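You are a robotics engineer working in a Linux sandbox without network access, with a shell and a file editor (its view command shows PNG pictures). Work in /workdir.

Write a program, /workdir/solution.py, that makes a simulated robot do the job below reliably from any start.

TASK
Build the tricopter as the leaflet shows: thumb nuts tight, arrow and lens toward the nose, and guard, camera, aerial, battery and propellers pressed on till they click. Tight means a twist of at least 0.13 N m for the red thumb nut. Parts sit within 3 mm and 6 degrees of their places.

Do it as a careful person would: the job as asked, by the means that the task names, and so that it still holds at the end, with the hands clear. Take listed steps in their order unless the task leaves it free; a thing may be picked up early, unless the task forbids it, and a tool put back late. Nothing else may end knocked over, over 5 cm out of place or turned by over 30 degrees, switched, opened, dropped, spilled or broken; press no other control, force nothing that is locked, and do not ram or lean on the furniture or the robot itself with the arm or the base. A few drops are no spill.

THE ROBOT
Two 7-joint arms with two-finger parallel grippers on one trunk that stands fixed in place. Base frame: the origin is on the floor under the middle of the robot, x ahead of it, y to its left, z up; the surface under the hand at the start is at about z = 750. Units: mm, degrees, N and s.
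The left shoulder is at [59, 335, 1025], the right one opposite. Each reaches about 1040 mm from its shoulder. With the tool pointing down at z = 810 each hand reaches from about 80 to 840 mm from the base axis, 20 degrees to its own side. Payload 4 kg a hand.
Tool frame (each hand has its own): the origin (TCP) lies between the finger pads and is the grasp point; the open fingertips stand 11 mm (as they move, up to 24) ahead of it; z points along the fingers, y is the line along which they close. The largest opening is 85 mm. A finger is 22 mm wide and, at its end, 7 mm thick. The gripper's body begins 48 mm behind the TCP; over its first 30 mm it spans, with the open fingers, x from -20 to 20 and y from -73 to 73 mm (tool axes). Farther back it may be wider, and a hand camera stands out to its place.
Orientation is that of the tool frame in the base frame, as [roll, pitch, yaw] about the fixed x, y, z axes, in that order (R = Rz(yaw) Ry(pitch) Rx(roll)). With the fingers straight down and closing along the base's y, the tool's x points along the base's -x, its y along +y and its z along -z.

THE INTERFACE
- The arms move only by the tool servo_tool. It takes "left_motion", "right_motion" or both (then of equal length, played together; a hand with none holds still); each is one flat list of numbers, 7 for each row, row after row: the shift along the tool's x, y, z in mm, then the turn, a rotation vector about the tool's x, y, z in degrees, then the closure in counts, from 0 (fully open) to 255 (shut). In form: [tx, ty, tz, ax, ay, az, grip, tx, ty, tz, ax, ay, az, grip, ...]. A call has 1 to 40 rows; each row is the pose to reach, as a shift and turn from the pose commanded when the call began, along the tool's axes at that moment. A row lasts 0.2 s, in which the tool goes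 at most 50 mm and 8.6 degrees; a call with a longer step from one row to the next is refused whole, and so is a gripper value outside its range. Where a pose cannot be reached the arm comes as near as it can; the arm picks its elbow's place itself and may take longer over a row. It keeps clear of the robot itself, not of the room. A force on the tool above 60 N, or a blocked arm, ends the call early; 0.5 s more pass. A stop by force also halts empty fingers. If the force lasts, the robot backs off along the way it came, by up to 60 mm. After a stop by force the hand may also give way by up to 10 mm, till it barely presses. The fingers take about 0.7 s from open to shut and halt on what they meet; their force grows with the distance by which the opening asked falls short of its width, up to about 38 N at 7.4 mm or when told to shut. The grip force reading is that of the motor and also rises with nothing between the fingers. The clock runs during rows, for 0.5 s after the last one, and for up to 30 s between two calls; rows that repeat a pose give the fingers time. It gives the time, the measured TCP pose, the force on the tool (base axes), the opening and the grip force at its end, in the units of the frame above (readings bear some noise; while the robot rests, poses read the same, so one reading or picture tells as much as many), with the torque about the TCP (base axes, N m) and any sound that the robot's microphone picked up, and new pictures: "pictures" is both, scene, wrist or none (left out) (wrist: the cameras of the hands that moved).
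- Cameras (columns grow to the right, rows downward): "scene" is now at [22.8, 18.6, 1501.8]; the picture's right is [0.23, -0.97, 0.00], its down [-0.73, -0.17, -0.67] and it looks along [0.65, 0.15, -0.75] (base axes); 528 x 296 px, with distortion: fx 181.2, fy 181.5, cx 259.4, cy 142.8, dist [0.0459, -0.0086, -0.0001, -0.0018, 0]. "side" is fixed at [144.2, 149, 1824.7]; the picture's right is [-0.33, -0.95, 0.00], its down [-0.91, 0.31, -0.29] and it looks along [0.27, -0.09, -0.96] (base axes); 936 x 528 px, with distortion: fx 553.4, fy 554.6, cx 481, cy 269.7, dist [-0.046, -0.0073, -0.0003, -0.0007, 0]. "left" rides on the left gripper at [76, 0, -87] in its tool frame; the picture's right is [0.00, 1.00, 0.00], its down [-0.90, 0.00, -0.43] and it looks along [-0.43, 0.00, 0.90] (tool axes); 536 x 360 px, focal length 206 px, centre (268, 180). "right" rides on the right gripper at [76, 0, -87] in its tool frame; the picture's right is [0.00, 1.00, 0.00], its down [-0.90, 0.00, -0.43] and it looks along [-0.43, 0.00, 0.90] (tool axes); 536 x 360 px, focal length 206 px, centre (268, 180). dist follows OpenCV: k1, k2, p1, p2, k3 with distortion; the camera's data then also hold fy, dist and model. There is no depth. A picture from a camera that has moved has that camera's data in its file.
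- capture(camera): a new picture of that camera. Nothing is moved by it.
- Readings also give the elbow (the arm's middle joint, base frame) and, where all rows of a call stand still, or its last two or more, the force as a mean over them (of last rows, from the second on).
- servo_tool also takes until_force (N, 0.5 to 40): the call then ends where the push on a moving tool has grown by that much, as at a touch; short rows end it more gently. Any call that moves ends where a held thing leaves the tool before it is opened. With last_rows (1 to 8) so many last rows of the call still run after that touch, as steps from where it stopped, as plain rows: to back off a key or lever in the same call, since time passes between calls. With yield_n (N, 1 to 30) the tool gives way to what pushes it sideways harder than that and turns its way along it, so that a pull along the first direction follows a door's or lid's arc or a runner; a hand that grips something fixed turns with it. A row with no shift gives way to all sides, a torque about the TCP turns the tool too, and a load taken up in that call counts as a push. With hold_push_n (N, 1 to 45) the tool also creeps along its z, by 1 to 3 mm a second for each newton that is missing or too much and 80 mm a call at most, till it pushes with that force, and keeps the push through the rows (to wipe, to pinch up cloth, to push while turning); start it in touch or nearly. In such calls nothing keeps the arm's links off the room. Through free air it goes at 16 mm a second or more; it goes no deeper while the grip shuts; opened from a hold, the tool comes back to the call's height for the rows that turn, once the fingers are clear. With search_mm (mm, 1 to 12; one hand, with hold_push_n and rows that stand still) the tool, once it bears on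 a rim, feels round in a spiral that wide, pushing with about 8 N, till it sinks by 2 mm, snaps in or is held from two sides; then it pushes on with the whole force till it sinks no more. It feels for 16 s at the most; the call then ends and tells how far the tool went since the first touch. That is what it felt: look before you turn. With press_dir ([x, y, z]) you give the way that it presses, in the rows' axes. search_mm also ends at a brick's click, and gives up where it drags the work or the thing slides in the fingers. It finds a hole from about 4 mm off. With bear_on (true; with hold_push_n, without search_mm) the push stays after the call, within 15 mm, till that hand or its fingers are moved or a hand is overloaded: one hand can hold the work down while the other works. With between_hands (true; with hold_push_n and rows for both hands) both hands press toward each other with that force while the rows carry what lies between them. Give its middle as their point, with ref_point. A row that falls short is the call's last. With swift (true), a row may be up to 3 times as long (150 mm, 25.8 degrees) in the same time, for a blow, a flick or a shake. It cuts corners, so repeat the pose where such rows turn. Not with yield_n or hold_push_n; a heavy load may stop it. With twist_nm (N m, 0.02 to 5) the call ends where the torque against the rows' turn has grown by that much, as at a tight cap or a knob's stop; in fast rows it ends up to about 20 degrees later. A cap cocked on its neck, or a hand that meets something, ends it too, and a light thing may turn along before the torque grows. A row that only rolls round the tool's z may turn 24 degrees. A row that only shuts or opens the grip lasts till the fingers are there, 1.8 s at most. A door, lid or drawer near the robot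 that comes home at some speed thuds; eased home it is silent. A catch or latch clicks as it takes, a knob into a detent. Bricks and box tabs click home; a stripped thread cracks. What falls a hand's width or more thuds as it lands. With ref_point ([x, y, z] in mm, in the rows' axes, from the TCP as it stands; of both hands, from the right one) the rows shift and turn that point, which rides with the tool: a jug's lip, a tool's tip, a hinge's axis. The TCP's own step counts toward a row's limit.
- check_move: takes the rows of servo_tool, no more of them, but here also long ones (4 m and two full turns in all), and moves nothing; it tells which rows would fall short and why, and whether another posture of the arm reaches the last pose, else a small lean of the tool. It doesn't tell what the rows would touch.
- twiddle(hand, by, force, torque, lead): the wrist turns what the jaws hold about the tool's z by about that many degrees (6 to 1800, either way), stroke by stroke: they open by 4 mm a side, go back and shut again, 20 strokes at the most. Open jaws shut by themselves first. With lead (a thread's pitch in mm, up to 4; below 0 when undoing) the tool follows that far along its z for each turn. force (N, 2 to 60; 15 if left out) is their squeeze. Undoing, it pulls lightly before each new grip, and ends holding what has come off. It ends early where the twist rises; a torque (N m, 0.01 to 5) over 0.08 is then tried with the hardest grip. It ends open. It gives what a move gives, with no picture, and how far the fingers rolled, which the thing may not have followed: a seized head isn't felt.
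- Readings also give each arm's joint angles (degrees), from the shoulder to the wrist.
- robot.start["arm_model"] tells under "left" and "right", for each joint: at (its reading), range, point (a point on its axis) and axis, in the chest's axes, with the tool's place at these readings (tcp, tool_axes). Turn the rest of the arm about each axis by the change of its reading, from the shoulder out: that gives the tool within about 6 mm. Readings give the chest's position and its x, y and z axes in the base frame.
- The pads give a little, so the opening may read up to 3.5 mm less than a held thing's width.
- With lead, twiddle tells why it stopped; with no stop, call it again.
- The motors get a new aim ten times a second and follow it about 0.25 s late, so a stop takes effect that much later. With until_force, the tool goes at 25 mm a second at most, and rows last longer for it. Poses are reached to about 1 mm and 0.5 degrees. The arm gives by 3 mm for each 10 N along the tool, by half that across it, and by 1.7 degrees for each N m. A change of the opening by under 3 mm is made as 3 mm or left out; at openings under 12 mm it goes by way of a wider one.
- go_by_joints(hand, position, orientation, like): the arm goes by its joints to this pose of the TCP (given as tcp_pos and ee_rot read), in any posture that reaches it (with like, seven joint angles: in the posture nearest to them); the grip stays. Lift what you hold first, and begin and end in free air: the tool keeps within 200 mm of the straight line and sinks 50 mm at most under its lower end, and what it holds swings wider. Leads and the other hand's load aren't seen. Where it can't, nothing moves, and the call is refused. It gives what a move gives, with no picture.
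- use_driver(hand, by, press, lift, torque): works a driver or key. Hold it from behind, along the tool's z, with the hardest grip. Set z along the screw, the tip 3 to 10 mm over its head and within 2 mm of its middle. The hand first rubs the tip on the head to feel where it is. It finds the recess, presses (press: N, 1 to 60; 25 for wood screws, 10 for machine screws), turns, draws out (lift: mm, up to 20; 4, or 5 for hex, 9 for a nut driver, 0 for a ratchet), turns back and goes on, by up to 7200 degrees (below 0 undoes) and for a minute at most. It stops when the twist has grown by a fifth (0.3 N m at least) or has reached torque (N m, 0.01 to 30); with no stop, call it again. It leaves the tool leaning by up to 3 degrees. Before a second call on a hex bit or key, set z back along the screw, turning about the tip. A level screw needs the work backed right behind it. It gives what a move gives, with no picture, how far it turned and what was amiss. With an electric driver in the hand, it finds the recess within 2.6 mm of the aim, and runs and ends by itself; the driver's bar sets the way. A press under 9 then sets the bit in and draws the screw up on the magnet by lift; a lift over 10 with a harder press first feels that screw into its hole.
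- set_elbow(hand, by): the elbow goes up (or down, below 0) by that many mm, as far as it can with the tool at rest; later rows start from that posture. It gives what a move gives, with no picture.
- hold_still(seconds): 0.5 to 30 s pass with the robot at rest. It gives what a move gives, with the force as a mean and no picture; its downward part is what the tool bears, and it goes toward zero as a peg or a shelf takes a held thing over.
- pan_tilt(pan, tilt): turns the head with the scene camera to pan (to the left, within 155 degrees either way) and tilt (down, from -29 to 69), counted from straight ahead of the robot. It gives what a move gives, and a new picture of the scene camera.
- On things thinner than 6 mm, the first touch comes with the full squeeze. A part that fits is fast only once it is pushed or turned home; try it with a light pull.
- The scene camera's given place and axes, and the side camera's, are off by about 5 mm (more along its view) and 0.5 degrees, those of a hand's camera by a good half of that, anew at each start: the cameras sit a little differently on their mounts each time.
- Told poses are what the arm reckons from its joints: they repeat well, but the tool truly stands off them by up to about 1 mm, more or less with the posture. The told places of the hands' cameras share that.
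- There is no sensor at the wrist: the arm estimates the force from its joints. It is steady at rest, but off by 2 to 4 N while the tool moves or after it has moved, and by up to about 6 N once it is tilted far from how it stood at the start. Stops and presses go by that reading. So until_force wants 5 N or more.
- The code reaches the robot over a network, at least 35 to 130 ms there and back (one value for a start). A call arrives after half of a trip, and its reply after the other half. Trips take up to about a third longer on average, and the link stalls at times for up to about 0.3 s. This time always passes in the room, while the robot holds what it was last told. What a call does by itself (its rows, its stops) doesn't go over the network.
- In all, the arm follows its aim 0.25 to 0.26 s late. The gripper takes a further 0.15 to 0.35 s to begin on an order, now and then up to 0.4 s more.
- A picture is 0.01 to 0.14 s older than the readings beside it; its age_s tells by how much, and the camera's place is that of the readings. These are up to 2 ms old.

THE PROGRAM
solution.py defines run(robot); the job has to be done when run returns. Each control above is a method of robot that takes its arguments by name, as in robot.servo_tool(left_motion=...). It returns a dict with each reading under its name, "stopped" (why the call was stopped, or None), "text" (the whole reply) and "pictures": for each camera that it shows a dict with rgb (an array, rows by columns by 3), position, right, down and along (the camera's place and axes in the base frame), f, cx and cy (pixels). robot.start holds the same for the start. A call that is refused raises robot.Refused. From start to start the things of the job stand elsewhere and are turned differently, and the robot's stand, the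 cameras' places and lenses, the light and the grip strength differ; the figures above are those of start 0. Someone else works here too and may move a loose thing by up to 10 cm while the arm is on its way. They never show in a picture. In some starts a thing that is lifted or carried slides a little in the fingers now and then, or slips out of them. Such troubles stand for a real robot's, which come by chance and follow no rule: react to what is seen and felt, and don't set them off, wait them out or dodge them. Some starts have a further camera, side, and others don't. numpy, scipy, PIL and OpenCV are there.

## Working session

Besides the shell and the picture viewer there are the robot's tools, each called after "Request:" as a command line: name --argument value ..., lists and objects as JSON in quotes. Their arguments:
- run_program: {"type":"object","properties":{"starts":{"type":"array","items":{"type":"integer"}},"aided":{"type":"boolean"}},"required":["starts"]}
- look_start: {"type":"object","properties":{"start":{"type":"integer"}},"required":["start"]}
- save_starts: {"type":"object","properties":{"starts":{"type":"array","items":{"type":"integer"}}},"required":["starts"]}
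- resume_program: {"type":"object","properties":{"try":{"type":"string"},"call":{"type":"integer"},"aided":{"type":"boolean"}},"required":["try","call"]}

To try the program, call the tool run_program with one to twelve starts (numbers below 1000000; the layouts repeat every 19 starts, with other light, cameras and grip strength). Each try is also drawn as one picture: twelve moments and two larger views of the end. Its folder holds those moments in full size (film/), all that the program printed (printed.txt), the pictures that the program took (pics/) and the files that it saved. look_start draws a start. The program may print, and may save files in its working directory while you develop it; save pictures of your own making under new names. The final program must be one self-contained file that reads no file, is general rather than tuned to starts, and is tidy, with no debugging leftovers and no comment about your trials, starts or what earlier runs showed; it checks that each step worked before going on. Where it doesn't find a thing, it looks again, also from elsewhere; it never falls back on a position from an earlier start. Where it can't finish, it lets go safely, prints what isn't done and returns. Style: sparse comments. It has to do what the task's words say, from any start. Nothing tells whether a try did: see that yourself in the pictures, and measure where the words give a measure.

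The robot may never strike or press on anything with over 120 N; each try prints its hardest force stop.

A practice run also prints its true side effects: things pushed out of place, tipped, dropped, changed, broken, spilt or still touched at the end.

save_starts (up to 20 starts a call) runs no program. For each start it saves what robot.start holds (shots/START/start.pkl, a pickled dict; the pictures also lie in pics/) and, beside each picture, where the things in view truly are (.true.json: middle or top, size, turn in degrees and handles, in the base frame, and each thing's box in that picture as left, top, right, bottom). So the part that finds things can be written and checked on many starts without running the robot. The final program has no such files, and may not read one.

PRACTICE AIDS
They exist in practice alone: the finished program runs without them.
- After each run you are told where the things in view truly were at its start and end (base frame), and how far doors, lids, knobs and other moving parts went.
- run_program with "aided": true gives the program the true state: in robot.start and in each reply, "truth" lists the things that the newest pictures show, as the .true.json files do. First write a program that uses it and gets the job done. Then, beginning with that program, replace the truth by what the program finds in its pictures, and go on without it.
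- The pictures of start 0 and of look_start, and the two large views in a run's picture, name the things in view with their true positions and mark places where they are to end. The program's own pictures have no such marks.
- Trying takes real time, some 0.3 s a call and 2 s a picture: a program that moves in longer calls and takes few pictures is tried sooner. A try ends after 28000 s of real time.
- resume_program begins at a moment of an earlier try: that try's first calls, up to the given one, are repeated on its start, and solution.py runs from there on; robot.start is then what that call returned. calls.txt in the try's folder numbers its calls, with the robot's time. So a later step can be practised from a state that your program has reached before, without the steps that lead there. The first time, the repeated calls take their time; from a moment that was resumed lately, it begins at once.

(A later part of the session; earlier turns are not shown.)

```bash
cd /workdir; cat src/i_job.py
```

```text
# ---------------------------------------------------------------- handling

AS_TAKEN, FIRM, FREE = (1.5, 0.3, 0.3, 0.3, 0.3, 0.5), (0.4, 0.3, 0.5, 0.3, 0.4, 0.5), (2, 0.5, 5, 2, 10, 2)
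PITCH, THREAD = 0.8, 2150  # of the studs: mm a turn, and degrees from the tip to the plate


class Handling(Bench):
    """Taking parts, setting them down and putting them on the frame."""

    def filled(self, seat):
        return next((part for part in self.parts if part.seat is seat), None)

    def done(self, seat):
        return any(part.seat is seat and part.fast for part in self.parts)

    def arm_under(self, seat):
        return self.filled(min(STEPS[0], key=lambda other: abs(wrap(yaw_of(other.T) - yaw_of(seat.T)))))

    def place_of(self, seat):
        """Where the part belongs; a propeller goes by its motor arm."""
        arm = seat.kind is PROPELLER and self.arm_under(seat)
        return arm.T @ inv(arm.seat.T) @ seat.T if arm else self.frame @ seat.T

    def open_places(self, kind):
        return [self.place_of(seat) for step in STEPS for seat in step if seat.kind is kind and not self.filled(seat)]

    def to_come(self, before=None):
        """The parts that are yet to be fitted (ahead of the step with that seat), as things in their places."""
        steps = itertools.takewhile(lambda step: not any(seat is before for seat in step), STEPS)
        return [(seat.kind.shape, self.place_of(seat), 1.0) for step in steps for seat in step if not self.filled(seat)]

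    def fetch(self, part, move):
        """Take the part; False if a close look shows that it calls for a new plan."""
        hand, before, opening = move.hand, part.T, move.width + 2 * move.gap
        LOG('fetch', part.kind.name, hand.name, 'cost', round(move.cost, 1), 'tip', apply(move.grasp, [0, 0, finger_reach(move.width)]), 'at', part.T[:3, 3])  #DEV
        out = way_out(move.start @ move.grasp)
        hand.aim_fingers(opening)
        self.travel(hand, shifted(move.start @ move.grasp, out * HOVER), look=True)
        if not self.relocate(part, hand.view()):
            return False
        part.T = part.T @ inv(before) @ move.start
        goal = part.T @ move.grasp
        if not (hand.go(shifted(goal, out * (HOVER - 8)), 8, rest=0) and hand.go(goal, 5, until_force=9)):
            hand.go(shifted(goal, out * HOVER))
            raise Trouble(f'the fingers met something by the {part.kind.name}')
        hand.set_fingers(0, look=True)
        LOG(' shut: op', hand.opening, 'of', move.width, 'err', hand.T[:3, 3] - goal[:3, 3], 'f', hand.force, hand.reply[hand.name + '_gripper_force'])  #DEV
        if not hand.has(move.width):
            self.let_go(hand, opening)
            raise Lost(f'missed the {part.kind.name}', part)
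        view = hand.view(np.eye(4))
        held = inv(hand.T) @ part.T
        fit = refine(part.kind.shape, held, [view], AS_TAKEN)
        LOG(' taken', round(fit.edges, 2), round(fit.colour, 2), fit.count, drift_of(fit.T, held))  #DEV
        SHOW('taken', view, [(part.kind.shape, fit.T)])  #DEV
        hand.load, hand.held, hand.slid, part.cocked = part, toward(held, fit), False, False
        return True

    def check_hold(self, hand):
        """See how the part sits in the fingers; whether it has slid since the last look."""
        shape, view = hand.load.kind.shape, hand.view(np.eye(4))
        pad = pose(Z * (finger_reach(hand.opening) - 4))
        tipped = [pad @ pose(rotation=turn(Y * pitch)) @ inv(pad) @ hand.held for pitch in range(-40, 41, 4)]
        firm = refine(shape, hand.held, [view], FIRM)
        starts = [hand.held, *scan(view, shape, tipped, 14, axes=[Z])]
        free = max((refine(shape, T, [view], FREE) for T in starts), key=lambda fit: fit.edges)
        LOG(' hold', round(firm.edges, 2), firm.count, drift_of(firm.T, hand.held), 'free', round(free.edges, 2), drift_of(free.T, hand.held), 'op', hand.opening)  #DEV
        gap = norm(view.project(apply(free.T, shape.edges[:, :3])) - view.project(apply(firm.T, shape.edges[:, :3])))
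        slid = free.edges > max(firm.edges + 0.15, 0.55) and free.count > 0.7 * firm.count and gap.mean() > 1.5
        SHOW('hold', view, [(shape, (free if slid else firm).T)])  #DEV
        before, hand.held = hand.held, free.T if slid else toward(hand.held, firm)
        hand.load.T = hand.T @ hand.held
        slid = slid and not alike(hand.load.kind, before, hand.held, 1.5, 3)
        LOG(' SLID', hand.load.kind.name) if slid else None  #DEV
        hand.slid |= slid
        return slid

    def let_go(self, hand, opening):
        hand.load = None
        hand.set_fingers(opening)
        hand.go(shifted(hand.T, way_out(hand.T) * HOVER), 8, look=True)

    def set_down(self, hand, T, steady=True):
        """Carry the held part to a free place, and leave it there; if it is not steady, see how it settles."""
        part = hand.load
        self.travel(hand, shifted(T @ inv(hand.held), Z * 20), look=True)
        self.check_hold(hand)
        hand.go(shifted(T @ inv(hand.held), Z * 20), 4)
        hand.go(shifted(T @ inv(hand.held), -Z), 2.5, until_force=7)
        LOG(' set down', part.T[:3, 3] - T[:3, 3], hand.stopped, hand.force)  #DEV
        if part.T[2, 3] > T[2, 3] + 9:
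            self.unknown |= height_map([(BLOCK.shape, T @ np.diag([3, 3, 1, 1]), 0)]) > 0
            raise Trouble(f'something lies where the {part.kind.name} was to go')
        self.let_go(hand, hand.opening + 8)
        part.T, part.fallen = T, False
        if not steady:
            raise Lost(f'the {part.kind.name} was left to settle', part)
        self.relocate(part, hand.view())

    def put_down(self, hand):
        """Set the held part down, as nearly the right way up as the hand can tilt it."""
        part, options = hand.load, []
        kind, relief = part.kind, self.relief(part, more=self.to_come())
        lean, yaw = lean_and_yaw(min((rest @ spin @ inv(hand.held) for rest in kind.table_rests for spin in kind.turns),
                                     key=lambda tool: tool[2, 2]))
        by_its_ends = not kind.period and abs(hand.held[1, 2]) > 0.7
        level = pose(rotation=turn(unit(lean) * min(norm(lean), 0 if by_its_ends else STEEPEST)) @ pointing(yaw))
        points = np.r_[hand_points(round(hand.opening)), hand_points(round(hand.opening) + 8)]
        foot, tips = apply(level @ hand.held, kind.shape.corners)[:, 2].min(), apply(level, points)[:, 2].min()
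        level = shifted(level @ hand.held, Z * (TABLE - min(foot, tips - 1)))
        points = np.r_[points, apply(hand.held, part_points(kind))]
        for spot, yaw in itertools.product(free_spots(relief, kind, part.T[:3, 3], 10, hand.side), range(0, 360, 30)):
            T = flat(0, 0, 0, yaw) @ level
            T = shifted(T, (spot - apply(T, kind.shape.centre)) * (X + Y))
            tool = T @ inv(hand.held)
            cost = min(20, hand.strain(tool)) + min(15, 2 * relief.cost(apply(shifted(tool, 3 * Z), points)))
            options.append((cost + norm(turn_of(inv(hand.T) @ tool)) / 300 + norm(spot - part.T[:3, 3]) / 300, T))
        steady = norm(lean) < STEEPEST + 5 and foot < tips + 2
        self.set_down(hand, min(options, key=lambda option: option[0])[1], steady)

    def locate(self, hand, seat):
        """Fit what is built so far, or the motor arm that a propeller goes on, to the hand's view."""
        view = hand.view()
        if seat.kind is PROPELLER:
            arm = self.arm_under(seat)
            fit = refine(ARM.shape, arm.T, [view], (1, 1, 0.5, 0.2, 0.2, 1), self.things(arm))
            LOG(' arm', round(fit.edges, 2), fit.count, drift_of(fit.T, arm.T), fit.spread)  #DEV
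            SHOW('arm', view, [(ARM.shape, fit.T), (seat.kind.shape, hand.load.T)], self.things(arm, hand.load))  #DEV
            arm.T = toward(arm.T, fit)
            return
        built, firm = Shape(), [part for part in self.parts if part.seat and part.kind not in (ARM, PROPELLER)]
        built.add(FRAME.shape, np.eye(4))
        for part in firm:
            built.add(part.kind.shape, inv(self.frame) @ part.T)
        fit = refine(built.done(), self.frame, [view], (1, 1, 0.5, 0.2, 0.2, 0.7), self.things(*firm)[1:],
                     (3, 2, 1.5, 1.5), flat(*self.frame[:2, 3], TABLE, yaw_of(self.frame)))
        LOG(' frame', round(fit.edges, 2), fit.count, drift_of(fit.T, self.frame), fit.spread[[0, 1, 2, 5]])  #DEV
        SHOW('frame', view, [(built, fit.T), (seat.kind.shape, hand.load.T)], self.things(hand.load, *firm)[1:])  #DEV
        T = toward(self.frame, fit)
        hand.frame = flat(*T[:3, 3], yaw_of(T))
        self.move_frame(hand.frame)

    def can_make_up(self, hand, home):
        """Whether a part that has slid can be fitted as it is now held."""
        points = np.r_[hand_points(round(hand.opening)), hand_points(round(hand.opening) + 5)]
        cost = hand.strain(home) + self.relief(hand.load).cost(apply(home, points))
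        return hand.load.kind is not NUT and cost < 5 and norm(turn_of(inv(hand.T) @ home)) < 14

    def line_up(self, hand, seat, spin):
        """Bring the held part right over its seat; gives the tool's pose with the part home."""
        for _ in range(4):
            self.check_hold(hand)
            self.locate(hand, seat)
            home = self.place_of(seat) @ spin @ inv(hand.held)
            if hand.slid and not self.can_make_up(hand, home):
                raise Slid(f'the {seat.kind.name} slid in the fingers')
            over = shifted(home, Z * (seat.entry + 12))
            LOG(' off', over[:3, 3] - hand.T[:3, 3], turn_of(over @ inv(hand.T)))  #DEV
            if hand.is_at(over, 1.0, 1.0):
                break
            hand.go(over, 3, rest=2, look=True)
        return home

    def insert(self, hand, seat, home):
        """Lower the held part over its pins, feeling for them if need be; whether it went on."""
        allowed = {NUT: 7.5, BATTERY: 5.2}.get(seat.kind, 3.5 if seat.click else 2.5)
        hand.go(shifted(home, Z * (seat.entry + 4)), 4)
        hand.go(shifted(home, Z * -1.5), 1.5, until_force=7)
        LOG(' insert', seat.name, 'err', hand.T[:3, 3] - home[:3, 3], hand.force, (hand.stopped or '')[:60], SAY(hand))  #DEV
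        if allowed < hand.T[2, 3] - home[2, 3] < seat.entry + 4 and not self.check_hold(hand):
            hand.play([hand.T] * 8, hold_push_n=8, search_mm=3, press_dir=(-hand.T[2, :3]).tolist())
            LOG(' search', 'err', hand.T[:3, 3] - home[:3, 3], hand.force, (hand.stopped or '')[:90], SAY(hand))  #DEV
            if hand.T[2, 3] - home[2, 3] > allowed:
                hand.go(shifted(hand.T, Z * (home[2, 3] - 1.5 - hand.T[2, 3])), 1.5, until_force=7)
                LOG(' on', 'err', hand.T[:3, 3] - home[:3, 3], hand.force, (hand.stopped or '')[:60], SAY(hand))  #DEV
        return hand.T[2, 3] - home[2, 3] <= allowed

    def press(self, hand, force):
        """Push straight down with that force, unless it has clicked already; whether it has."""
        if not hand.clicked:
            start = hand.T  #DEV
            push = np.clip(force - hand.force[2], 6, 40)
            hand.rise(-2 - 0.75 * push, 2, until_force=push)
            LOG(' press', force, 'went', hand.T[:3, 3] - start[:3, 3], hand.force, (hand.stopped or '')[:60], SAY(hand), hand.clicked)  #DEV
        return hand.clicked

    def plan_press(self, part):
        """The hand, and its pose, that best sets its shut fingertips on top of a part."""
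        top = apply(part.T, Z * part.kind.shape.corners[:, 2].max()) + Z * finger_reach(0)
        relief, options = self.relief(part), []
        for hand, yaw in itertools.product(self.hands, range(0, 360, 15)):
            T = pose(top, pointing(yaw))
            cost = max(hand.strain(T), hand.strain(shifted(T, Z * HOVER))) + relief.cost(apply(T, hand_points(0)))
            options.append((cost + 0.5 * hand.is_at(hand.parking, 20, 10) + norm(turn_of(inv(hand.T) @ T)) / 400, hand, T))
        return min(options, key=lambda option: option[0])

    def press_home(self, part):
        """Press a part that sits on its seat till it clicks."""
        cost, hand, tips = self.plan_press(part)
        LOG('press home', part.seat.name, hand.name, round(cost, 1), round(lean_and_yaw(tips)[1]))  #DEV
        if not np.isfinite(cost):
            raise Trouble(f'no way to press the {part.seat.name}')
        tips = hand.frame @ inv(self.frame) @ tips
        hand.aim_fingers(0)
        self.travel(hand, shifted(tips, Z * 17))
        hand.clicked = False
        hand.go(shifted(tips, Z * -2), 2, until_force=7)
        part.clicked = self.press(hand, 30) or part.clicked or self.press(hand, 42)
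        hand.rise(HOVER, 8, look=True)
        part.fast = part.clicked or self.sits_well(hand, part, 1.5)
        if not part.fast:
            seat, part.seat, part.cocked = part.seat, None, True
            raise Lost(f'the {seat.name} does not click', part)

    def screw_down(self, hand, seat, thread):
        """Turn the held nut, stroke by stroke, till it keeps holding against the hardest grip; whether it did."""
        width, yaw = hand.opening, lean_and_yaw(hand.T)[1] + 30
        x, y, foot = self.place_of(seat)[:3, 3]
        # How low the hand may follow the nut is judged both by sight and by where the nut bears.
        height = hand.T[2, 3]
        lowest = height - (hand.load.T[2, 3] - foot + PITCH * thread / 360) / 2 - 0.55
        hand.load, turned, slips, held_back = None, 0, 0, 0
        for sweep in [150] + [180] * int((thread - 350) / 180) + [90] * 14:
            if turned:
                hand.go(pose((x, y, height), pointing(yaw)), 3, rest=0)
                hand.set_fingers(0)
            gripped, advance = hand.has(width), np.clip(height - lowest, 0, PITCH * sweep / 360)
            if gripped:
                hand.roll(sweep, 20 if sweep > 90 else 7, advance)
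            turned, height, twist, slipped = turned + sweep, height - advance, hand.twist, not hand.has(width)
            LOG('  stroke', turned, 'err', hand.T[:3, 3] - [x, y, lowest], 'f', hand.force, 'op', hand.opening, 'j7', hand.joints[6], hand.stopped, SAY(hand))  #DEV
            hand.set_fingers(width + 8)
            LOG('   twist', round(twist - hand.twist, 2))  #DEV
            if slipped:
                slips, height = slips + 1, height - 0.3
            if gripped and turned > thread:
                held_back = max(0, held_back + (0.08 if slipped else min(twist - hand.twist - 0.03, 0.15)))
            if held_back > 0.3 or slips > 3:
                break
            hand.roll(-((yaw - lean_and_yaw(hand.T)[1] + 90) % 360 - 90), 20)
        return held_back > 0.3

    def sits_well(self, hand, part, play=2.8):
        """Whether the hand's view, or else one from another side, shows the part in its seat."""
        for view in itertools.chain([hand.view()], self.views_around(apply(part.T, part.kind.anchor))):
            fit = refine(part.kind.shape, part.T, [view], (1, 1, 2, 2, 2, 2), self.things(part))
            LOG(' seated', round(fit.edges, 2), round(fit.colour, 2), fit.count, drift_of(fit.T, part.T), fit.spread[:3])  #DEV
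            SHOW('seated', view, [(part.kind.shape, fit.T)], self.things(part))  #DEV
            if fit.edges > 0.45 and fit.count > 20 and alike(part.kind, part.T, fit.T, play, 1.5 * play):
                return True
        return False

    def fit(self, hand, move, seat):
        """Put the held part on its seat and make it fast."""
        part, spin = hand.load, flat(0, 0, 0, yaw_of(inv(self.place_of(seat)) @ move.goal))
        self.move_frame(hand.frame)
        self.travel(hand, shifted(self.place_of(seat) @ spin @ inv(hand.held), Z * (seat.entry + 12)), look=True)
        hand.clicked = False
        for _ in range(3):
            home = self.line_up(hand, seat, spin)
            went_on = self.insert(hand, seat, home)
            if not hand.has(move.width):
                raise Lost(f'the {seat.name} slipped', part)
            if went_on or hand.clicked:
                break
            hand.go(shifted(hand.T, Z * (home[2, 3] + seat.entry + 12 - hand.T[2, 3])), 4, rest=2, look=True)
        else:
            raise Trouble(f'the {seat.name} does not go on')
        tight = seat.kind is NUT and self.screw_down(hand, seat, THREAD)
        part.clicked = seat.click and self.press(hand, 25)
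        LOG(' done', seat.name, 'err', hand.T[:3, 3] - home[:3, 3], 'clicked', part.clicked, 'tight', tight)  #DEV
        self.let_go(hand, move.width + 5)
        part.T, part.seat = self.place_of(seat) @ spin, seat
        # The battery is held by one end, so it also gets a press on its middle.
        part.fast = not seat.click or part.clicked and seat.kind is not BATTERY
        if not (tight or part.clicked or seat.kind is not NUT and self.sits_well(hand, part, 6 if seat.click else 2.8)):
            part.seat, part.fast = None, False
            raise Lost(f'the {seat.name} is not home', part)

    def tighten(self, nut, seat):
        """Go on turning a nut that sits on its stud."""
        stand = Stand(self.hands, NUT, flat(*nut.T[:3, 3]), self.relief(nut), 4, fitting=True)
        move, nut.T = best_move(self.hands, stand, stand), stand.T
        if not move:
            raise Trouble(f'no way to turn the {seat.name}')
        if self.fetch(nut, move):
            self.move_frame(move.hand.frame)
            thread = np.clip((nut.T[2, 3] - self.place_of(seat)[2, 3]) / PITCH * 360, 0, THREAD)
            tight = self.screw_down(move.hand, seat, thread)
            self.let_go(move.hand, move.width + 5)
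            nut.T = self.place_of(seat)
            if not (tight or self.sits_well(move.hand, nut, 1.5)):
                raise Lost(f'the {seat.name} is not home', nut)
            nut.seat, nut.fast = seat, True


# ---------------------------------------------------------------- the job

class Job(Handling):
    def source(self, part):
        return Stand(self.hands, part.kind, part.T, self.relief(part), 4, spare=part.fallen)

    def target(self, seat, *without):
        relief = self.relief(*without, more=self.to_come(seat))
        return Stand(self.hands, seat.kind, self.place_of(seat), relief, 2.5, fitting=True)

    def plan(self, source, target, limit=12.0):
        parked = np.array([[hand.is_at(hand.parking, 20, 10)] for hand in self.hands])
        return best_move(self.hands, source, target, limit, 0.3 * parked)

    def hemmed_in(self, part):
        """Whether the finished tricopter would leave the fingers too little room to take the part."""
        stand = Stand(self.hands, part.kind, part.T, self.relief(*self.loose(), more=self.to_come()), 4)
        return part.kind is not BLOCK and not best_move(self.hands, stand, stand, 6)

    def in_the_way(self, seat):
        """Loose things that lie where this part is to go, or so near that they could not be taken later."""
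        points = apply(self.place_of(seat), part_points(seat.kind))
        points[:, 2] = np.minimum(points[:, 2], TABLE + 6)
        gaps = {part: part.kind.shape.distance(shifted(part.T, Z * (TABLE - part.T[2, 3]) * (part.kind is BOARD)),
                                               points).min() for part in self.loose()}
        return [part for part in sorted(gaps, key=lambda part: (part.kind is BLOCK, gaps[part]))
                if gaps[part] < 4 or seat.kind is ARM and gaps[part] < 35 and self.hemmed_in(part)]

    def plan_rest(self, part, seat):
        """A move to a free spot from which the part can well be taken to its seat; and the cost of the two."""
        kind, best = part.kind, (np.inf, None)
        source, target = self.source(part), self.target(seat, *self.loose())
        relief = self.relief(part, more=self.to_come())
        fair = 1.5 + 0.5 * source.least + target.least
        for spot, rest in itertools.product(free_spots(relief, kind, part.T[:3, 3], 5), kind.table_rests):
            for yaw in range(0, kind.period or 1 if rest[2, 2] > 0.9 else 360, 45):
                T = flat(0, 0, TABLE, yaw_of(part.T) + yaw) @ rest
                T = shifted(T, (spot - apply(T, kind.shape.centre)) * (X + Y))
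                if relief.cost(apply(shifted(T, 3 * Z), part_points(kind))) > 0.2:
                    continue
                middle = Stand(self.hands, kind, T, relief, 4, spare=part.fallen)
                second = best_move(self.hands, middle, target, min(12, best[0]))
                first = second and self.plan(source, middle, min(12, 2 * (best[0] - second.cost)))
                if first:
                    best = 0.5 * first.cost + second.cost, first
                if best[0] < fair:
                    return best
        return best

    def plan_nudge(self, block):
        """The shortest move that takes the block clear; it is not turned."""
        relief, source = self.relief(block, more=self.to_come()), self.source(block)
        for reach, angle in itertools.product(range(10, 41, 5), range(0, 360, 20)):
            T = shifted(block.T, reach * turn(Z * angle) @ X)
            if relief.cost(apply(shifted(T, Z * 3), part_points(BLOCK))) == 0:
                move = self.plan(source, Stand(self.hands, BLOCK, T, self.relief(block), 4))
                if move:
                    return move
        return None

    def shift(self, part, move):
        if self.fetch(part, move):
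            self.set_down(move.hand, move.goal)

    def any_grasp(self, part, *without):
        """A way to take the part at all; best one that lets the hand set it upright."""
        grasps, relief = grasps_of(part.kind), self.relief(part, *without)
        tilt = angle_between(grasps.poses[:, :3, 2], -Z)
        extra = 0.02 * tilt + 0.25 * np.maximum(tilt - STEEPEST, 0) + 4 * grasps.spare
        stands = (Stand(self.hands, part.kind, part.T, relief, gap, spare=True) for gap in (4, 2))
        return next(filter(None, (best_move(self.hands, stand, stand, 40, extra) for stand in stands)), None)

    def work_loose(self, part):
        """Bring a part that no one move puts right into the open, or first take away what hems it in."""
        near = [other for other in self.loose() if other is not part and other.kind is not BLOCK
                and other.kind.shape.distance(other.T, apply(part.T, part_points(part.kind))).min() < 30]
        for other in [part] + near:
            move = (other is part or self.any_grasp(part, other)) and self.any_grasp(other)
            if move:
                if self.fetch(other, move):
                    self.put_down(move.hand)
                return
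        self.drag(part)

    def drag(self, part):
        hand, tool, way = best_drag(self.hands, part.kind, part.T, self.relief(part))
        if not hand:
            raise Trouble(f'no way to take the {part.kind.name}')
        hand.aim_fingers(0)
        self.travel(hand, shifted(tool, Z * 17))
        hand.go(shifted(tool, Z * -2), 2, until_force=7)
        LOG('drag', part.kind.name, hand.name, way, 'touch', hand.T[:3, 3] - tool[:3, 3], hand.force)  #DEV
        hand.go(shifted(hand.T, way - Z), 3, until_force=15)
        LOG(' dragged', hand.T[:3, 3] - tool[:3, 3], hand.force, hand.stopped)  #DEV
        hand.rise(HOVER, 8)
        part.T = shifted(part.T, way)
        raise Lost(f'the {part.kind.name} was drawn into the open', part)

    def put_aside(self, part):
        seats = [seat for step in STEPS for seat in step if seat.kind is part.kind and not self.filled(seat)]
        move = self.plan_nudge(part) if part.kind is BLOCK else self.plan_rest(part, seats[0])[1]
        if move:
            self.shift(part, move)
        elif part.kind is BLOCK:
            raise Trouble(f'no way to move the {part.kind.name} aside')
        else:
            self.work_loose(part)

    def lies_in(self, part, seat):
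        """Whether a part that has left the fingers is on the seat's pins all the same."""
        kind, place = part.kind, self.place_of(seat)
        rise = np.clip(part.T[2, 3] - place[2, 3], 0, 5 * (seat.click or kind is NUT))
        return (part.examined and not part.cocked and not self.filled(seat)
                and alike(kind, shifted(place, Z * rise), part.T, 2 + (kind is NUT), max(3, 160 / kind.shape.radius)))

    def accept(self, part, seat):
        if part.kind is NUT:
            return self.tighten(part, seat)
        part.T = min(self.place_of(seat) @ part.kind.turns, key=lambda T: norm(turn_of(inv(T) @ part.T)))
        part.seat, part.fast, part.fallen = seat, not seat.click, False

    def look_for(self, part):
        if not self.examine(part, self.open_places(part.kind)):
            raise Trouble(f'the {part.kind.name} is not where it was')

    def advance(self, seats):
        """One move toward filling the seats: fit a part, or first put one where it is better placed."""
        kind, options = seats[0].kind, []
        parts, unpressed = self.loose(kind), [part for part in map(self.filled, seats) if part]
        for part, seat in itertools.product(parts, seats):
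            if self.lies_in(part, seat):
                return self.accept(part, seat)
        for part in self.loose():
            if part.fallen:
                return self.put_aside(part) if part.examined else self.look_for(part)
        if unpressed:
            return self.press_home(unpressed[0])
        if not parts:
            raise Trouble(f'no {kind.name} in sight')
        for part in parts:
            if (kind in (PLATE, BOARD, CAMERA) or part.score < 0.5) and not part.examined:
                return self.look_for(part)
        sources = [self.source(part) for part in parts]
        for seat in seats:
            blocking = self.in_the_way(seat)
            target = self.target(seat, *blocking)
            for part, source in zip(parts, sources):
                move, others = self.plan(source, target), [other for other in blocking if other is not part]
                options.append(((move.cost if move else 12) + 3 * len(others), move, part, seat, others, target))
        _, move, part, seat, others, target = min(options, key=lambda option: option[0])
        if others:
            return self.put_aside(others[0])
        if not move or move.cost > target.least + 3:
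            cost, aside = self.plan_rest(part, seat)
            if aside and (not move or cost + 1.5 < move.cost):
                return self.shift(part, aside)
        if not np.isfinite(target.least):
            raise Trouble(f'no room to fit the {seat.name}')
        if not move:
            return self.work_loose(part)
        if self.fetch(part, move):
            self.fit(move.hand, move, seat)

    def free_hands(self):
        for hand in self.hands:
            if hand.load and hand.opening > 1.5:
                self.put_down(hand)
            hand.load = None

    def recover(self, trouble):
        self.free_hands()
        if isinstance(trouble, Slid):
            return
        if isinstance(trouble, Lost) and self.examine(trouble.part, self.open_places(trouble.part.kind), lost=True):
            return
        for hand in self.hands if trouble else ():
            self.park(hand)
        self.take_stock()

    def fill(self, step):
        """Fit one more part of the step, in spite of troubles; False if they keep coming."""
        seats, trouble, seen = [seat for seat in step if not self.done(seat)], None, collections.Counter()
        for _ in range(40):
            try:
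                if trouble or not self.parts:
                    self.recover(trouble)
                CHECKPOINT(self)  #DEV
                trouble = None
                self.advance(seats)
            except Trouble as new:
                trouble = new
                seen[str(trouble)] += 1
                print(trouble)
                LOG('TROUBLE', type(trouble).__name__, trouble)  #DEV
            if any(map(self.done, seats)):
                return True
            if trouble and seen[str(trouble)] >= trouble.patience:
                break
        return False

    def build(self):
        for step in STEPS:
            while not all(map(self.done, step)):
                if not self.fill(step):
                    return

    def withdraw(self):
        """Let go of whatever is held, and take the hands clear."""
        for _ in range(3):
            with contextlib.suppress(Trouble):
                self.free_hands()
        for hand in self.hands:
            with contextlib.suppress(Trouble):
                if hand.load:
                    hand.rise(TABLE - hand.T[2, 3], 4, until_force=7)
                    self.let_go(hand, hand.opening + 8)
                self.park(hand)


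def run(robot):
    job = Job(robot)
    job = RESUME(job)  #DEV
    try:
        job.build()
    finally:
        job.withdraw()
        missing = [seat.name for step in STEPS for seat in step if not job.done(seat)]
        print('not done: ' + ', '.join(missing) if missing else 'the tricopter is built')
```

```bash
cd /workdir; cat src/f_hand.py src/g_plan.py
```

```text
# ---------------------------------------------------------------- moving

DOWN = np.diag([-1.0, 1.0, -1.0])


class Trouble(Exception):
    """A step did not go as it should. patience: how often the same trouble may come before a part is given up."""
    patience = 4


class Slid(Trouble):
    """A part has moved in the fingers."""
    patience = 12


class Lost(Trouble):
    """A part is not where it was last seen."""
    patience = 8

    def __init__(self, text, part):
        super().__init__(text)
        self.part = part


def pointing(yaw, tilt=0.0):
    """Fingers down; at yaw 0 the camera is on the robot's side, and a tilt above 0 lowers it."""
    return turn(Z * yaw) @ turn(-Y * tilt) @ DOWN


def lean_and_yaw(T):
    axis = np.cross(-Z, T[:3, 2])
    lean = unit(axis) * np.degrees(np.arctan2(norm(axis), -T[2, 2]))
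    return lean, heading((turn(-lean) @ T[:3, :3] @ DOWN)[:, 0])


def way_out(T):
    """Upward, as far as that runs along the finger pads."""
    return unit(Z - T[:3, 1] * T[2, 1])


def glide(start, goal, step, winding=None):
    """Poses from start to goal that ease in and out; winding is the rough turn about the vertical."""
    (lean0, yaw0), (lean1, yaw1) = lean_and_yaw(start), lean_and_yaw(goal)
    spin, shift = wrap(yaw1 - yaw0), goal[:3, 3] - start[:3, 3]
    if winding is not None:
        spin += 360 * round((winding - spin) / 360)
    rows = max(1, int(np.ceil(max(norm(shift) / step, (abs(spin) + norm(lean1 - lean0)) / 8))))
    speeds = np.r_[0.5, np.ones(rows - 1), 0.5]
    return [pose(start[:3, 3] + s * shift, turn(lean0 + s * (lean1 - lean0)) @ pointing(yaw0 + s * spin))
            for s in np.cumsum(speeds) / rows]


class Hand:
    def __init__(self, robot, name):
        self.robot, self.name, self.side = robot, name, 1 if name == 'left' else -1
        start = robot.start
        chest = pose(start['chest position'], np.array(start['chest axes']).T)
        self.shoulder = apply(chest, start['arm_model'][name]['point'][1])
        self.mount, self.frame, self.grip = MOUNT, None, 0
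        self.load, self.held, self.slid, self.clicked, self.misses = None, None, False, False, []
        self.parking = pose((420, 400 * self.side, 950), pointing(60 * self.side))
        self.read(start)

    def read(self, reply):
        self.reply, self.stopped = reply, reply['stopped']
        rotation = Rotation.from_euler('xyz', reply[self.name + '_ee_rot'], degrees=True)
        self.T = pose(reply[self.name + '_tcp_pos'], rotation.as_matrix())
        self.force, self.twist = np.array(reply[self.name + '_wrist_force']), reply[self.name + '_wrist_torque'][2]
        self.opening, self.joints = reply[self.name + '_opening'], reply[self.name + '_joint angles']
        self.clicked |= any(sound in str(reply.get('heard')) for sound in ('snap', 'click'))
        if self.load:
            self.load.T = self.T @ self.held

    def posture(self, T):
        """With the elbow up: the arm's stretch, and the wrist's swing, bend and roll, for one pose or many."""
        ahead = T[..., :3, 2]
        span = T[..., :3, 3] - 309.5 * ahead - self.shoulder
        stretch, out = norm(span), unit(span)
        along = np.minimum((stretch ** 2 + 420.7 ** 2 - 314.5 ** 2) / (2 * stretch), 420.7)[..., None]
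        forearm = unit(span - out * along - unit(Z - out * out[..., 2:]) * np.sqrt(420.7 ** 2 - along ** 2))
        hinge = np.cross(ahead, forearm)
        roll = np.degrees(np.arctan2((hinge * T[..., :3, 0]).sum(-1), (hinge * T[..., :3, 1]).sum(-1)))
        return stretch, angle_between(hinge, np.cross(out, Z)), angle_between(forearm, ahead), self.side * roll

    def strain(self, T):
        """0 for an easy pose, more for an awkward one, and infinite for one out of reach."""
        stretch, swing, bend, roll = self.posture(T)
        other = self.parking[:2, 3] * [1, -1]
        apart = np.minimum(*(norm(T[..., :2, 3] - back * T[..., :2, 2] - other) for back in (0, 300)))
        shares = np.array([ramp(stretch, 670, 726) ** 2, ramp(stretch, 380, 300), ramp(swing, 65, 100),
                           ramp(bend - swing / 8, 35, 18), ramp(bend, 100, 112), ramp(abs(roll), 130, 170),
                           ramp(apart, 280, 200)])
        strain = np.tensordot([2, 1, 2, 2, 2, 1.5, 2], shares, 1) + abs(roll) / 900
        for miss in self.misses:
            strain += 4 * ((norm(T[..., :3, 3] - miss[:3, 3]) < 70) & (norm(T[..., :3, :3] - miss[:3, :3]).max(-1) < 0.5))
        return np.where(shares.max(0) < 1, strain, np.inf)

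    def winding(self, goal):
        """The turn about the vertical, on the way to goal, that keeps the wrist's roll within its range."""
        rolls = np.unwrap([self.joints[6], *self.posture(np.array(glide(self.T, goal, 30)))[3]], period=360)
        return wrap(lean_and_yaw(goal)[1] - lean_and_yaw(self.T)[1]) + self.side * (rolls[-1] - wrap(rolls[-1]))

    def straighten(self):
        """Bring the parked arm back to the posture that the plans take it to have."""
        with contextlib.suppress(self.robot.Refused):
            if self.joints[5] < 0 or abs(self.joints[4]) > 110 or not self.is_at(self.parking, 20, 10):
                angles = Rotation.from_matrix(self.parking[:3, :3]).as_euler('xyz', degrees=True)
                self.read(self.robot.go_by_joints(hand=self.name, position=self.parking[:3, 3].tolist(),
                                                  orientation=angles.tolist(), like=[0, 20, 0, 105, 0, 55, 90]))
            if self.reply[self.name + '_elbow'][2] < self.shoulder[2] + 300:
                self.read(self.robot.set_elbow(hand=self.name, by=300))

    def send(self, rows, look=False, **options):
        motion = {self.name + '_motion': [float(value) for row in rows for value in (*row, self.grip)]}
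        try:
            self.read(self.robot.servo_tool(**motion, pictures='wrist' if look else 'none', **options))
        except self.robot.Refused as refusal:
            raise Trouble(f'the {self.name} hand refused a move ({refusal})')
        return not self.stopped

    def play(self, poses, look=False, **options):
        """Go through the poses; False if the hand is stopped or falls far short."""
        while poses:
            if not self.is_at(poses[0], 60, 12):
                return False
            if not self.is_at(poses[0], 45, 8):
                poses = glide(self.T, poses[0], 40) + poses[1:]
            gaps = [inv(self.T) @ T for T in poses[:40]]
            gaps = list(itertools.takewhile(lambda gap: norm(turn_of(gap)) < 170, gaps))
            poses = poses[len(gaps):]
            if not self.send([(*gap[:3, 3], *turn_of(gap)) for gap in gaps], look and not poses, **options):
                return False
        return True

    def roll(self, angle, step, advance=0.0):
        """Turn about the fingers' own axis."""
        shares = np.linspace(0, 1, max(1, int(np.ceil(abs(angle) / step))) + 1)[1:]
        return self.send([(0, 0, advance * share, 0, 0, angle * share) for share in shares])

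    def is_at(self, T, shift=3.0, angle=2.0):
        gap = inv(self.T) @ T
        return norm(gap[:3, 3]) < shift and norm(turn_of(gap)) < angle

    def go(self, goal, step=10.0, rest=1, look=False, **options):
        """A short, straight move."""
        return self.play(glide(self.T, goal, step) + [goal] * rest, look, **options)

    def rise(self, height, step=10.0, **options):
        return self.go(shifted(self.T, Z * height), step, **options)

    def aim_fingers(self, opening):
        self.grip = float(np.clip(255 * (1 - opening / 85), 0, 255))

    def set_fingers(self, opening, look=False):
        self.aim_fingers(opening)
        self.play([self.T], look)

    def has(self, width):
        return -3.8 < self.opening - width < 1.5

    def picture(self):
        """The hand camera's picture and lens, taken at rest."""
        if self.name not in (self.reply.get('pictures') or {}):
            self.play([self.T], look=True)
        picture = self.reply['pictures'][self.name]
        u, _, v = np.linalg.svd(np.c_[picture['right'], picture['down'], picture['along']])
        self.T = pose(picture['position'], u @ v) @ inv(MOUNT)
        return picture['rgb'], np.array([picture['f'], picture['cx'] - 0.5, picture['cy'] - 0.5])

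    def view(self, origin=None):
        """What the hand's camera sees, in the base's frame or, given the identity, in the tool's."""
        rgb, lens = self.picture()
        tool = self.T if origin is None else origin
        return View(rgb, tool @ self.mount, lens, [(gripper(self.opening), tool, 1.5)])


# ---------------------------------------------------------------- planning

HOVER, STEEPEST = 42.0, 60.0
MAP_CORNER, MAP_SIZE = np.array([100, -750, TABLE]), (1100, 1500)
NUT_GRIP = 10.0  # fingertips above a nut's foot, to turn clear of the battery tray
# Room to the side and below, and what it costs to have less.
MARGINS = ((0.5, 1.0, np.inf), (1.5, 1.3, 1.2), (3, 1.6, 0.6), (5, 1.9, 0.3), (10, 2.2, 0.15))
WRIST = (lifted(rectangle(35, 100, -45, 45), -78, -125), lifted(circle(0, 0, 48), -150, -340))


def surface_points(solids, pitch):
    points = []
    for solid in solids:
        for triangle in solid[ConvexHull(solid).simplices]:
            n = int(norm(triangle - np.roll(triangle, 1, 0)).max() / pitch) + 1
            points.append(np.array([(i, j, n - i - j) for i in range(n + 1) for j in range(n + 1 - i)]) @ triangle / n)
    points = np.vstack(points)
    return points[np.unique(np.rint(points / pitch * 1.3), axis=0, return_index=True)[1]]


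@functools.cache
def hand_points(opening):
    """Points all over the fingers, the gripper, its camera and the wrist."""
    solids = gripper(opening).solids
    return np.vstack([*solids, surface_points(solids[:4], 3), surface_points(solids[4:], 8), wrist_points()])


@functools.cache
def wrist_points():
    return surface_points(WRIST, 18)


@functools.cache
def part_points(kind):
    return np.vstack([kind.shape.corners, surface_points(kind.shape.solids, 3)])


def height_map(things):
    """How high things stand over the table, by the millimetre."""
    height = np.zeros(MAP_SIZE, np.float32)
    solids = [apply(T, solid) - MAP_CORNER for shape, T, _ in things for solid in shape.solids]
    for solid in sorted(solids, key=lambda solid: solid[:, 2].max()):
        corners = np.int32(np.rint(solid[:, 1::-1] * 8))
        cv2.fillConvexPoly(height, cv2.convexHull(corners), float(solid[:, 2].max()), shift=3)
    return height


def map_points(pitch):
    return grid(*(np.arange(pitch // 2, size, pitch) for size in MAP_SIZE)) + MAP_CORNER


class Relief:
    """The height map, grown by each of the margins; what is unknown is taken to be high."""

    def __init__(self, things, unknown):
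        height, self.layers = height_map(things), np.empty((*MAP_SIZE, len(MARGINS) + 1), np.float16)
        for k, (side, below, _) in enumerate(MARGINS):
            disc = norm(grid(*[np.arange(-int(side), int(side) + 1)] * 2)) <= side
            self.layers[..., k] = cv2.dilate(height, np.uint8(disc)) + below
        self.layers[..., -1] = np.uint8(unknown) * 65
        self.free = (height == 0) & ~unknown

    def at(self, points):
        cells = np.clip(np.rint(points - MAP_CORNER)[..., :2].astype(int), 0, np.array(MAP_SIZE) - 1)
        return self.layers[cells[..., 0], cells[..., 1]] + np.float32([TABLE])

    def cost(self, points):
        """What it costs to come straight down to these points (or to each set of them)."""
        short = (self.at(points) > points[..., 2:]).any(-2)
        return np.where(short, [cost for _, _, cost in MARGINS] + [0.3], 0).sum(-1)

    def lack(self, points):
        """How much higher the points must be to pass over everything with room to spare."""
        return (self.at(points)[..., -2:].max(-1) + 12 - points[..., 2]).max()


class Grasps:
    """All ways to grip a kind of part: the tool's poses in the part's frame, the widths, and how poor each is."""

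    def __init__(self, kind):
        self.kind, found = kind, []
        for hold in kind.holds:
            x0, x1, z0, z1 = hold.face
            face = grid(np.arange(x0, x1 + 0.1), np.arange(z0 + 0.25, z1, 0.5)).reshape(-1, 3)[:, [0, 2, 1]]
            for pitch in range(-180, 180, 15):
                R = turn(Y * pitch) @ DOWN
                tips = grid(hold.aim + np.arange(-12, 12.1, 3), np.arange(z0 - 6, z1 + 7, 2.0 if pitch else 1.0))
                tips = tips.reshape(-1, 3)[:, [0, 2, 1]]
                across, _, along = np.moveaxis((face - tips[:, None]) @ R, -1, 0)
                contact = ramp(np.minimum(11 - abs(across), -along), 0, 4) * (along > -30)
                total = contact.sum(1) + 1e-9
                firm = total / (min(x1 - x0 + 1, 16) * 2 * min(z1 - z0, 9))
                costs = (2 * ramp(firm, 1, 0) + 0.04 * abs(contact @ face[:, 0] / total - hold.aim)
                         + 0.06 * abs((contact * across).sum(1) / total) + 0.02 * abs(tips[:, 2] - (z0 + z1) / 2))
                for tip, cost in zip(tips[firm > 0.25], costs[firm > 0.25]):
                    T = hold.frame @ pose(tip - R[:, 2] * finger_reach(hold.width), R)
                    found += [(T @ flat(0, 0, 0, yaw), hold.width, cost, hold.spare)
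                              for yaw in (0, 180)[:1 + (kind.period == 360)]]
        self.poses, self.widths, self.costs, self.spare = map(np.array, zip(*found))

    @functools.cache
    def fits(self, index):
        """Whether the hand touches the part with its pads alone."""
        points = apply(self.poses[index], hand_points(self.widths[index] + 3))
        points = points[norm(points - self.kind.shape.centre) < self.kind.shape.radius + 1]
        return self.kind.shape.distance(np.eye(4), points).min() > 0.8


grasps_of = functools.cache(Grasps)


def pad_corners(widths):
    """The corners of the two fingertips, for each width."""
    corners = np.array([(x, side, y * side) for x in (-11, 0, 11) for side in (-1, 1) for y in (0, 7.5)])
    x, y, z = np.broadcast_arrays(corners[:, 0], corners[:, 1] * widths[:, None] / 2 + corners[:, 2],
                                  finger_reach(widths)[:, None])
    return np.stack([x, y, z], -1)


class Stand:
    """A part at one place, and what each grasp of it costs there. gap: how far each open finger is off the part."""

    def __init__(self, hands, kind, T, relief, gap, fitting=False, spare=False):
        self.kind, self.T, self.relief, self.gap = kind, T, relief, gap
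        self.grasps, self.known = grasps_of(kind), {}
        turned = T @ kind.turns
        upward = np.einsum('sj,gjk->gsk', turned[:, 2, :3], self.grasps.poses[:, :3, :3])
        tilt = np.degrees(np.arccos(np.clip(-upward[..., 2], -1, 1)))
        askew, usable = abs(upward[..., 1]), ~self.grasps.spare[:, None] | spare
        g, s = np.nonzero((tilt < STEEPEST + 3) & (askew < (0.72 if kind.period else 0.14)) & usable)
        tools = turned[s] @ self.grasps.poses[g]
        pads = np.einsum('nij,npj->npi', tools[:, :3, :3], pad_corners(self.grasps.widths[g])) + tools[:, None, :3, 3]
        tips = relief.cost(pads)
        g, s, tools, pads, tips = (a[np.isfinite(tips)] for a in (g, s, tools, pads, tips))
        own = ((tilt[g, s] / 30) ** 2 * (0.8 if fitting else 0.4) + ramp(-tools[:, 2, 0], 0, 0.5) * (0.3 + fitting)
               + 3 * askew[g, s])
        if fitting and kind is NUT:
            off_axis = norm(tools[:, :2, 3] - T[:2, 3]) + tilt[g, s]
            own[(off_axis > 2) | (pads[:, 0, 2] < T[2, 3] + NUT_GRIP - 0.5)] = np.inf
        above = tools + pose(Z * HOVER) - np.eye(4)
        self.turned, self.tips = turned, np.full(tilt.shape, np.inf)
        self.tips[g, s] = tips
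        self.strain = np.full((len(hands), *tilt.shape), np.inf)
        self.strain[:, g, s] = [np.maximum(hand.strain(tools), hand.strain(above)) + own for hand in hands]
        self.bounds = (self.strain + self.tips).min(-1)
        self.least = (self.bounds + self.grasps.costs).min()

    def room(self, g, s):
        if (g, s) not in self.known:
            width = self.grasps.widths[g]
            points = np.r_[hand_points(width), hand_points(width + 2 * self.gap)]
            self.known[g, s] = self.relief.cost(apply(self.turned[s] @ self.grasps.poses[g], points))
        return self.known[g, s]

    def best(self, h, g, limit):
        """The cost of grasp g for hand h, and the part's pose (of its like ones) that goes with it."""
        best, bounds = (np.inf, None), self.strain[h, g] + self.tips[g]
        for s in np.argsort(bounds):
            if bounds[s] >= min(best[0], limit):
                break
            best = min(best, (self.strain[h, g, s] + self.room(g, s), self.turned[s]), key=lambda item: item[0])
        return best


Move = collections.namedtuple('Move', 'cost hand grasp width gap start goal')


def best_move(hands, source, target, limit=12.0, extra=0.0):
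    """The cheapest way to carry a part from one stand to another; extra is a surcharge by hand and grasp."""
    grasps, best = source.grasps, None
    own = grasps.costs + extra + np.zeros((len(hands), 1))
    bounds = own + source.bounds + target.bounds
    for h, g in zip(*np.unravel_index(np.argsort(bounds, axis=None), bounds.shape)):
        if bounds[h, g] >= limit:
            break
        if not grasps.fits(g):
            continue
        late, goal = target.best(h, g, limit - own[h, g] - source.bounds[h, g])
        early, start = source.best(h, g, limit - own[h, g] - late)
        if own[h, g] + early + late < limit:
            best = Move(own[h, g] + early + late, hands[h], grasps.poses[g], grasps.widths[g], source.gap, start, goal)
            limit = best.cost - 0.05
    return best


def best_drag(hands, kind, T, relief):
    """A hand, its pose with the shut fingertips on top of a part, and a way along which to draw it into the open."""
    body, ways, options = apply(T, part_points(kind)), [], [(np.inf, None, None, None)]
    crest = body[body[:, 2] > body[:, 2].max() - 0.7].mean(0)
    around = lifted(circle(0, 0, kind.shape.radius + 8, 24), 0) + apply(T, kind.shape.centre)
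    for reach, angle in itertools.product((12, 20), range(0, 360, 20)):
        way = reach * turn(Z * angle) @ X
        if all(np.isfinite(relief.cost(body + 2.5 * Z + way * share)) for share in (0.3, 0.6, 1)):
            ways.append((10 * (relief.at(around + way)[:, -2] > around[:, 2]).mean(), way))
    for crowd, way in sorted(ways, key=lambda item: item[0])[:8]:
        for yaw, x, y in itertools.product(range(0, 360, 15), (-7, 0, 7), (-4, 0, 4)):
            tool = pose(crest, pointing(yaw)) @ pose((x, y, -finger_reach(0)))
            points = apply(tool, hand_points(0))
            cost = crowd + max(relief.cost(points + way * share) for share in (0, 0.3, 0.6, 1))
            cost += 0.1 * np.hypot(x, y) + abs(unit(way) @ tool[:3, 1])
            options += [(cost + hand.strain(shifted(tool, Z * 17)), hand, tool, way) for hand in hands if cost < 30]
    return min(options, key=lambda option: option[0])[1:]


def route(hand, goal, points, relief, step):
    """Poses that take the hand up, across and down, drawn back toward the robot where that is the lower way."""
    best, winding = (np.inf, None), hand.winding(goal)
    for pull in (0, 70, 140, 210):
        ends = [shifted(T, Z * np.clip(relief.lack(apply(T, points)), 0, 90)) for T in (hand.T, goal)]
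        bends = [shifted(T, -X * np.clip(T[0, 3] - 420, 0, pull)) for T in ends]
        legs = [(ends[0], bends[0], 0), (*bends, winding), (bends[1], ends[1], 0)]
        across = np.array([T for a, b, spin in legs for T in glide(a, b, 15, spin)])
        rise = max(0, max(relief.lack(apply(T, points)) for T in across))
        across[:, 2, 3] += rise
        cost = rise + 0.1 * pull + 10 * (hand.posture(across)[0] > 728).sum()
        if cost < best[0]:
            up = [(shifted(a, Z * rise), shifted(b, Z * rise), spin) for a, b, spin in legs]
            best = cost, [(hand.T, up[0][0], 0), *up]
        if best[0] < 0.1 * pull + 7:
            break
    poses = [T for a, b, spin in best[1] if abs(a - b).max() > 0.02 or abs(spin) > 180 for T in glide(a, b, step, spin)]
    return poses + glide(best[1][-1][1], goal, 12)


def clutter(views, things):
    """Where no view shows the bare table, nor a known thing."""
    points, known = map_points(4), np.uint8(height_map(things)[2::4, 2::4] > 0)
    bare = cv2.dilate(known, np.ones((11, 11))) > 0
    for view in views:
        plain = view.ink_map(INKS.index('table')) * view.mask() * (view.edge_maps().max(0) < 0.4)
        bare |= (view.spread(plain, points) > 0.5) & (norm(points - view.eye) < 560)
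    unknown = cv2.morphologyEx(np.uint8(~bare), cv2.MORPH_OPEN, np.ones((4, 4)))
    return cv2.resize(unknown, MAP_SIZE[::-1], interpolation=cv2.INTER_NEAREST) > 0


def free_spots(relief, kind, near, count, side=0):
    """Places with room for a part, in easy reach of both hands or of the one on that side."""
    spots, room = map_points(10), cv2.distanceTransform(np.uint8(relief.free), cv2.DIST_L2, 5)[5::10, 5::10]
    away = norm((spots - [500, 160 * side, TABLE]) * [1.5, 1, 0])
    score = np.minimum(room, kind.shape.radius + 40) - 0.2 * np.maximum(away - 150, 0) - 0.02 * norm(spots - near)
    score = np.where(room < 15, -np.inf, score - 50 * (room < kind.shape.radius + 8))
    for _ in range(count):
        best = np.unravel_index(score.argmax(), score.shape)
        if np.isfinite(score[best]):
            yield spots[best]
            score[norm(spots - spots[best]) < 70] = -np.inf
```

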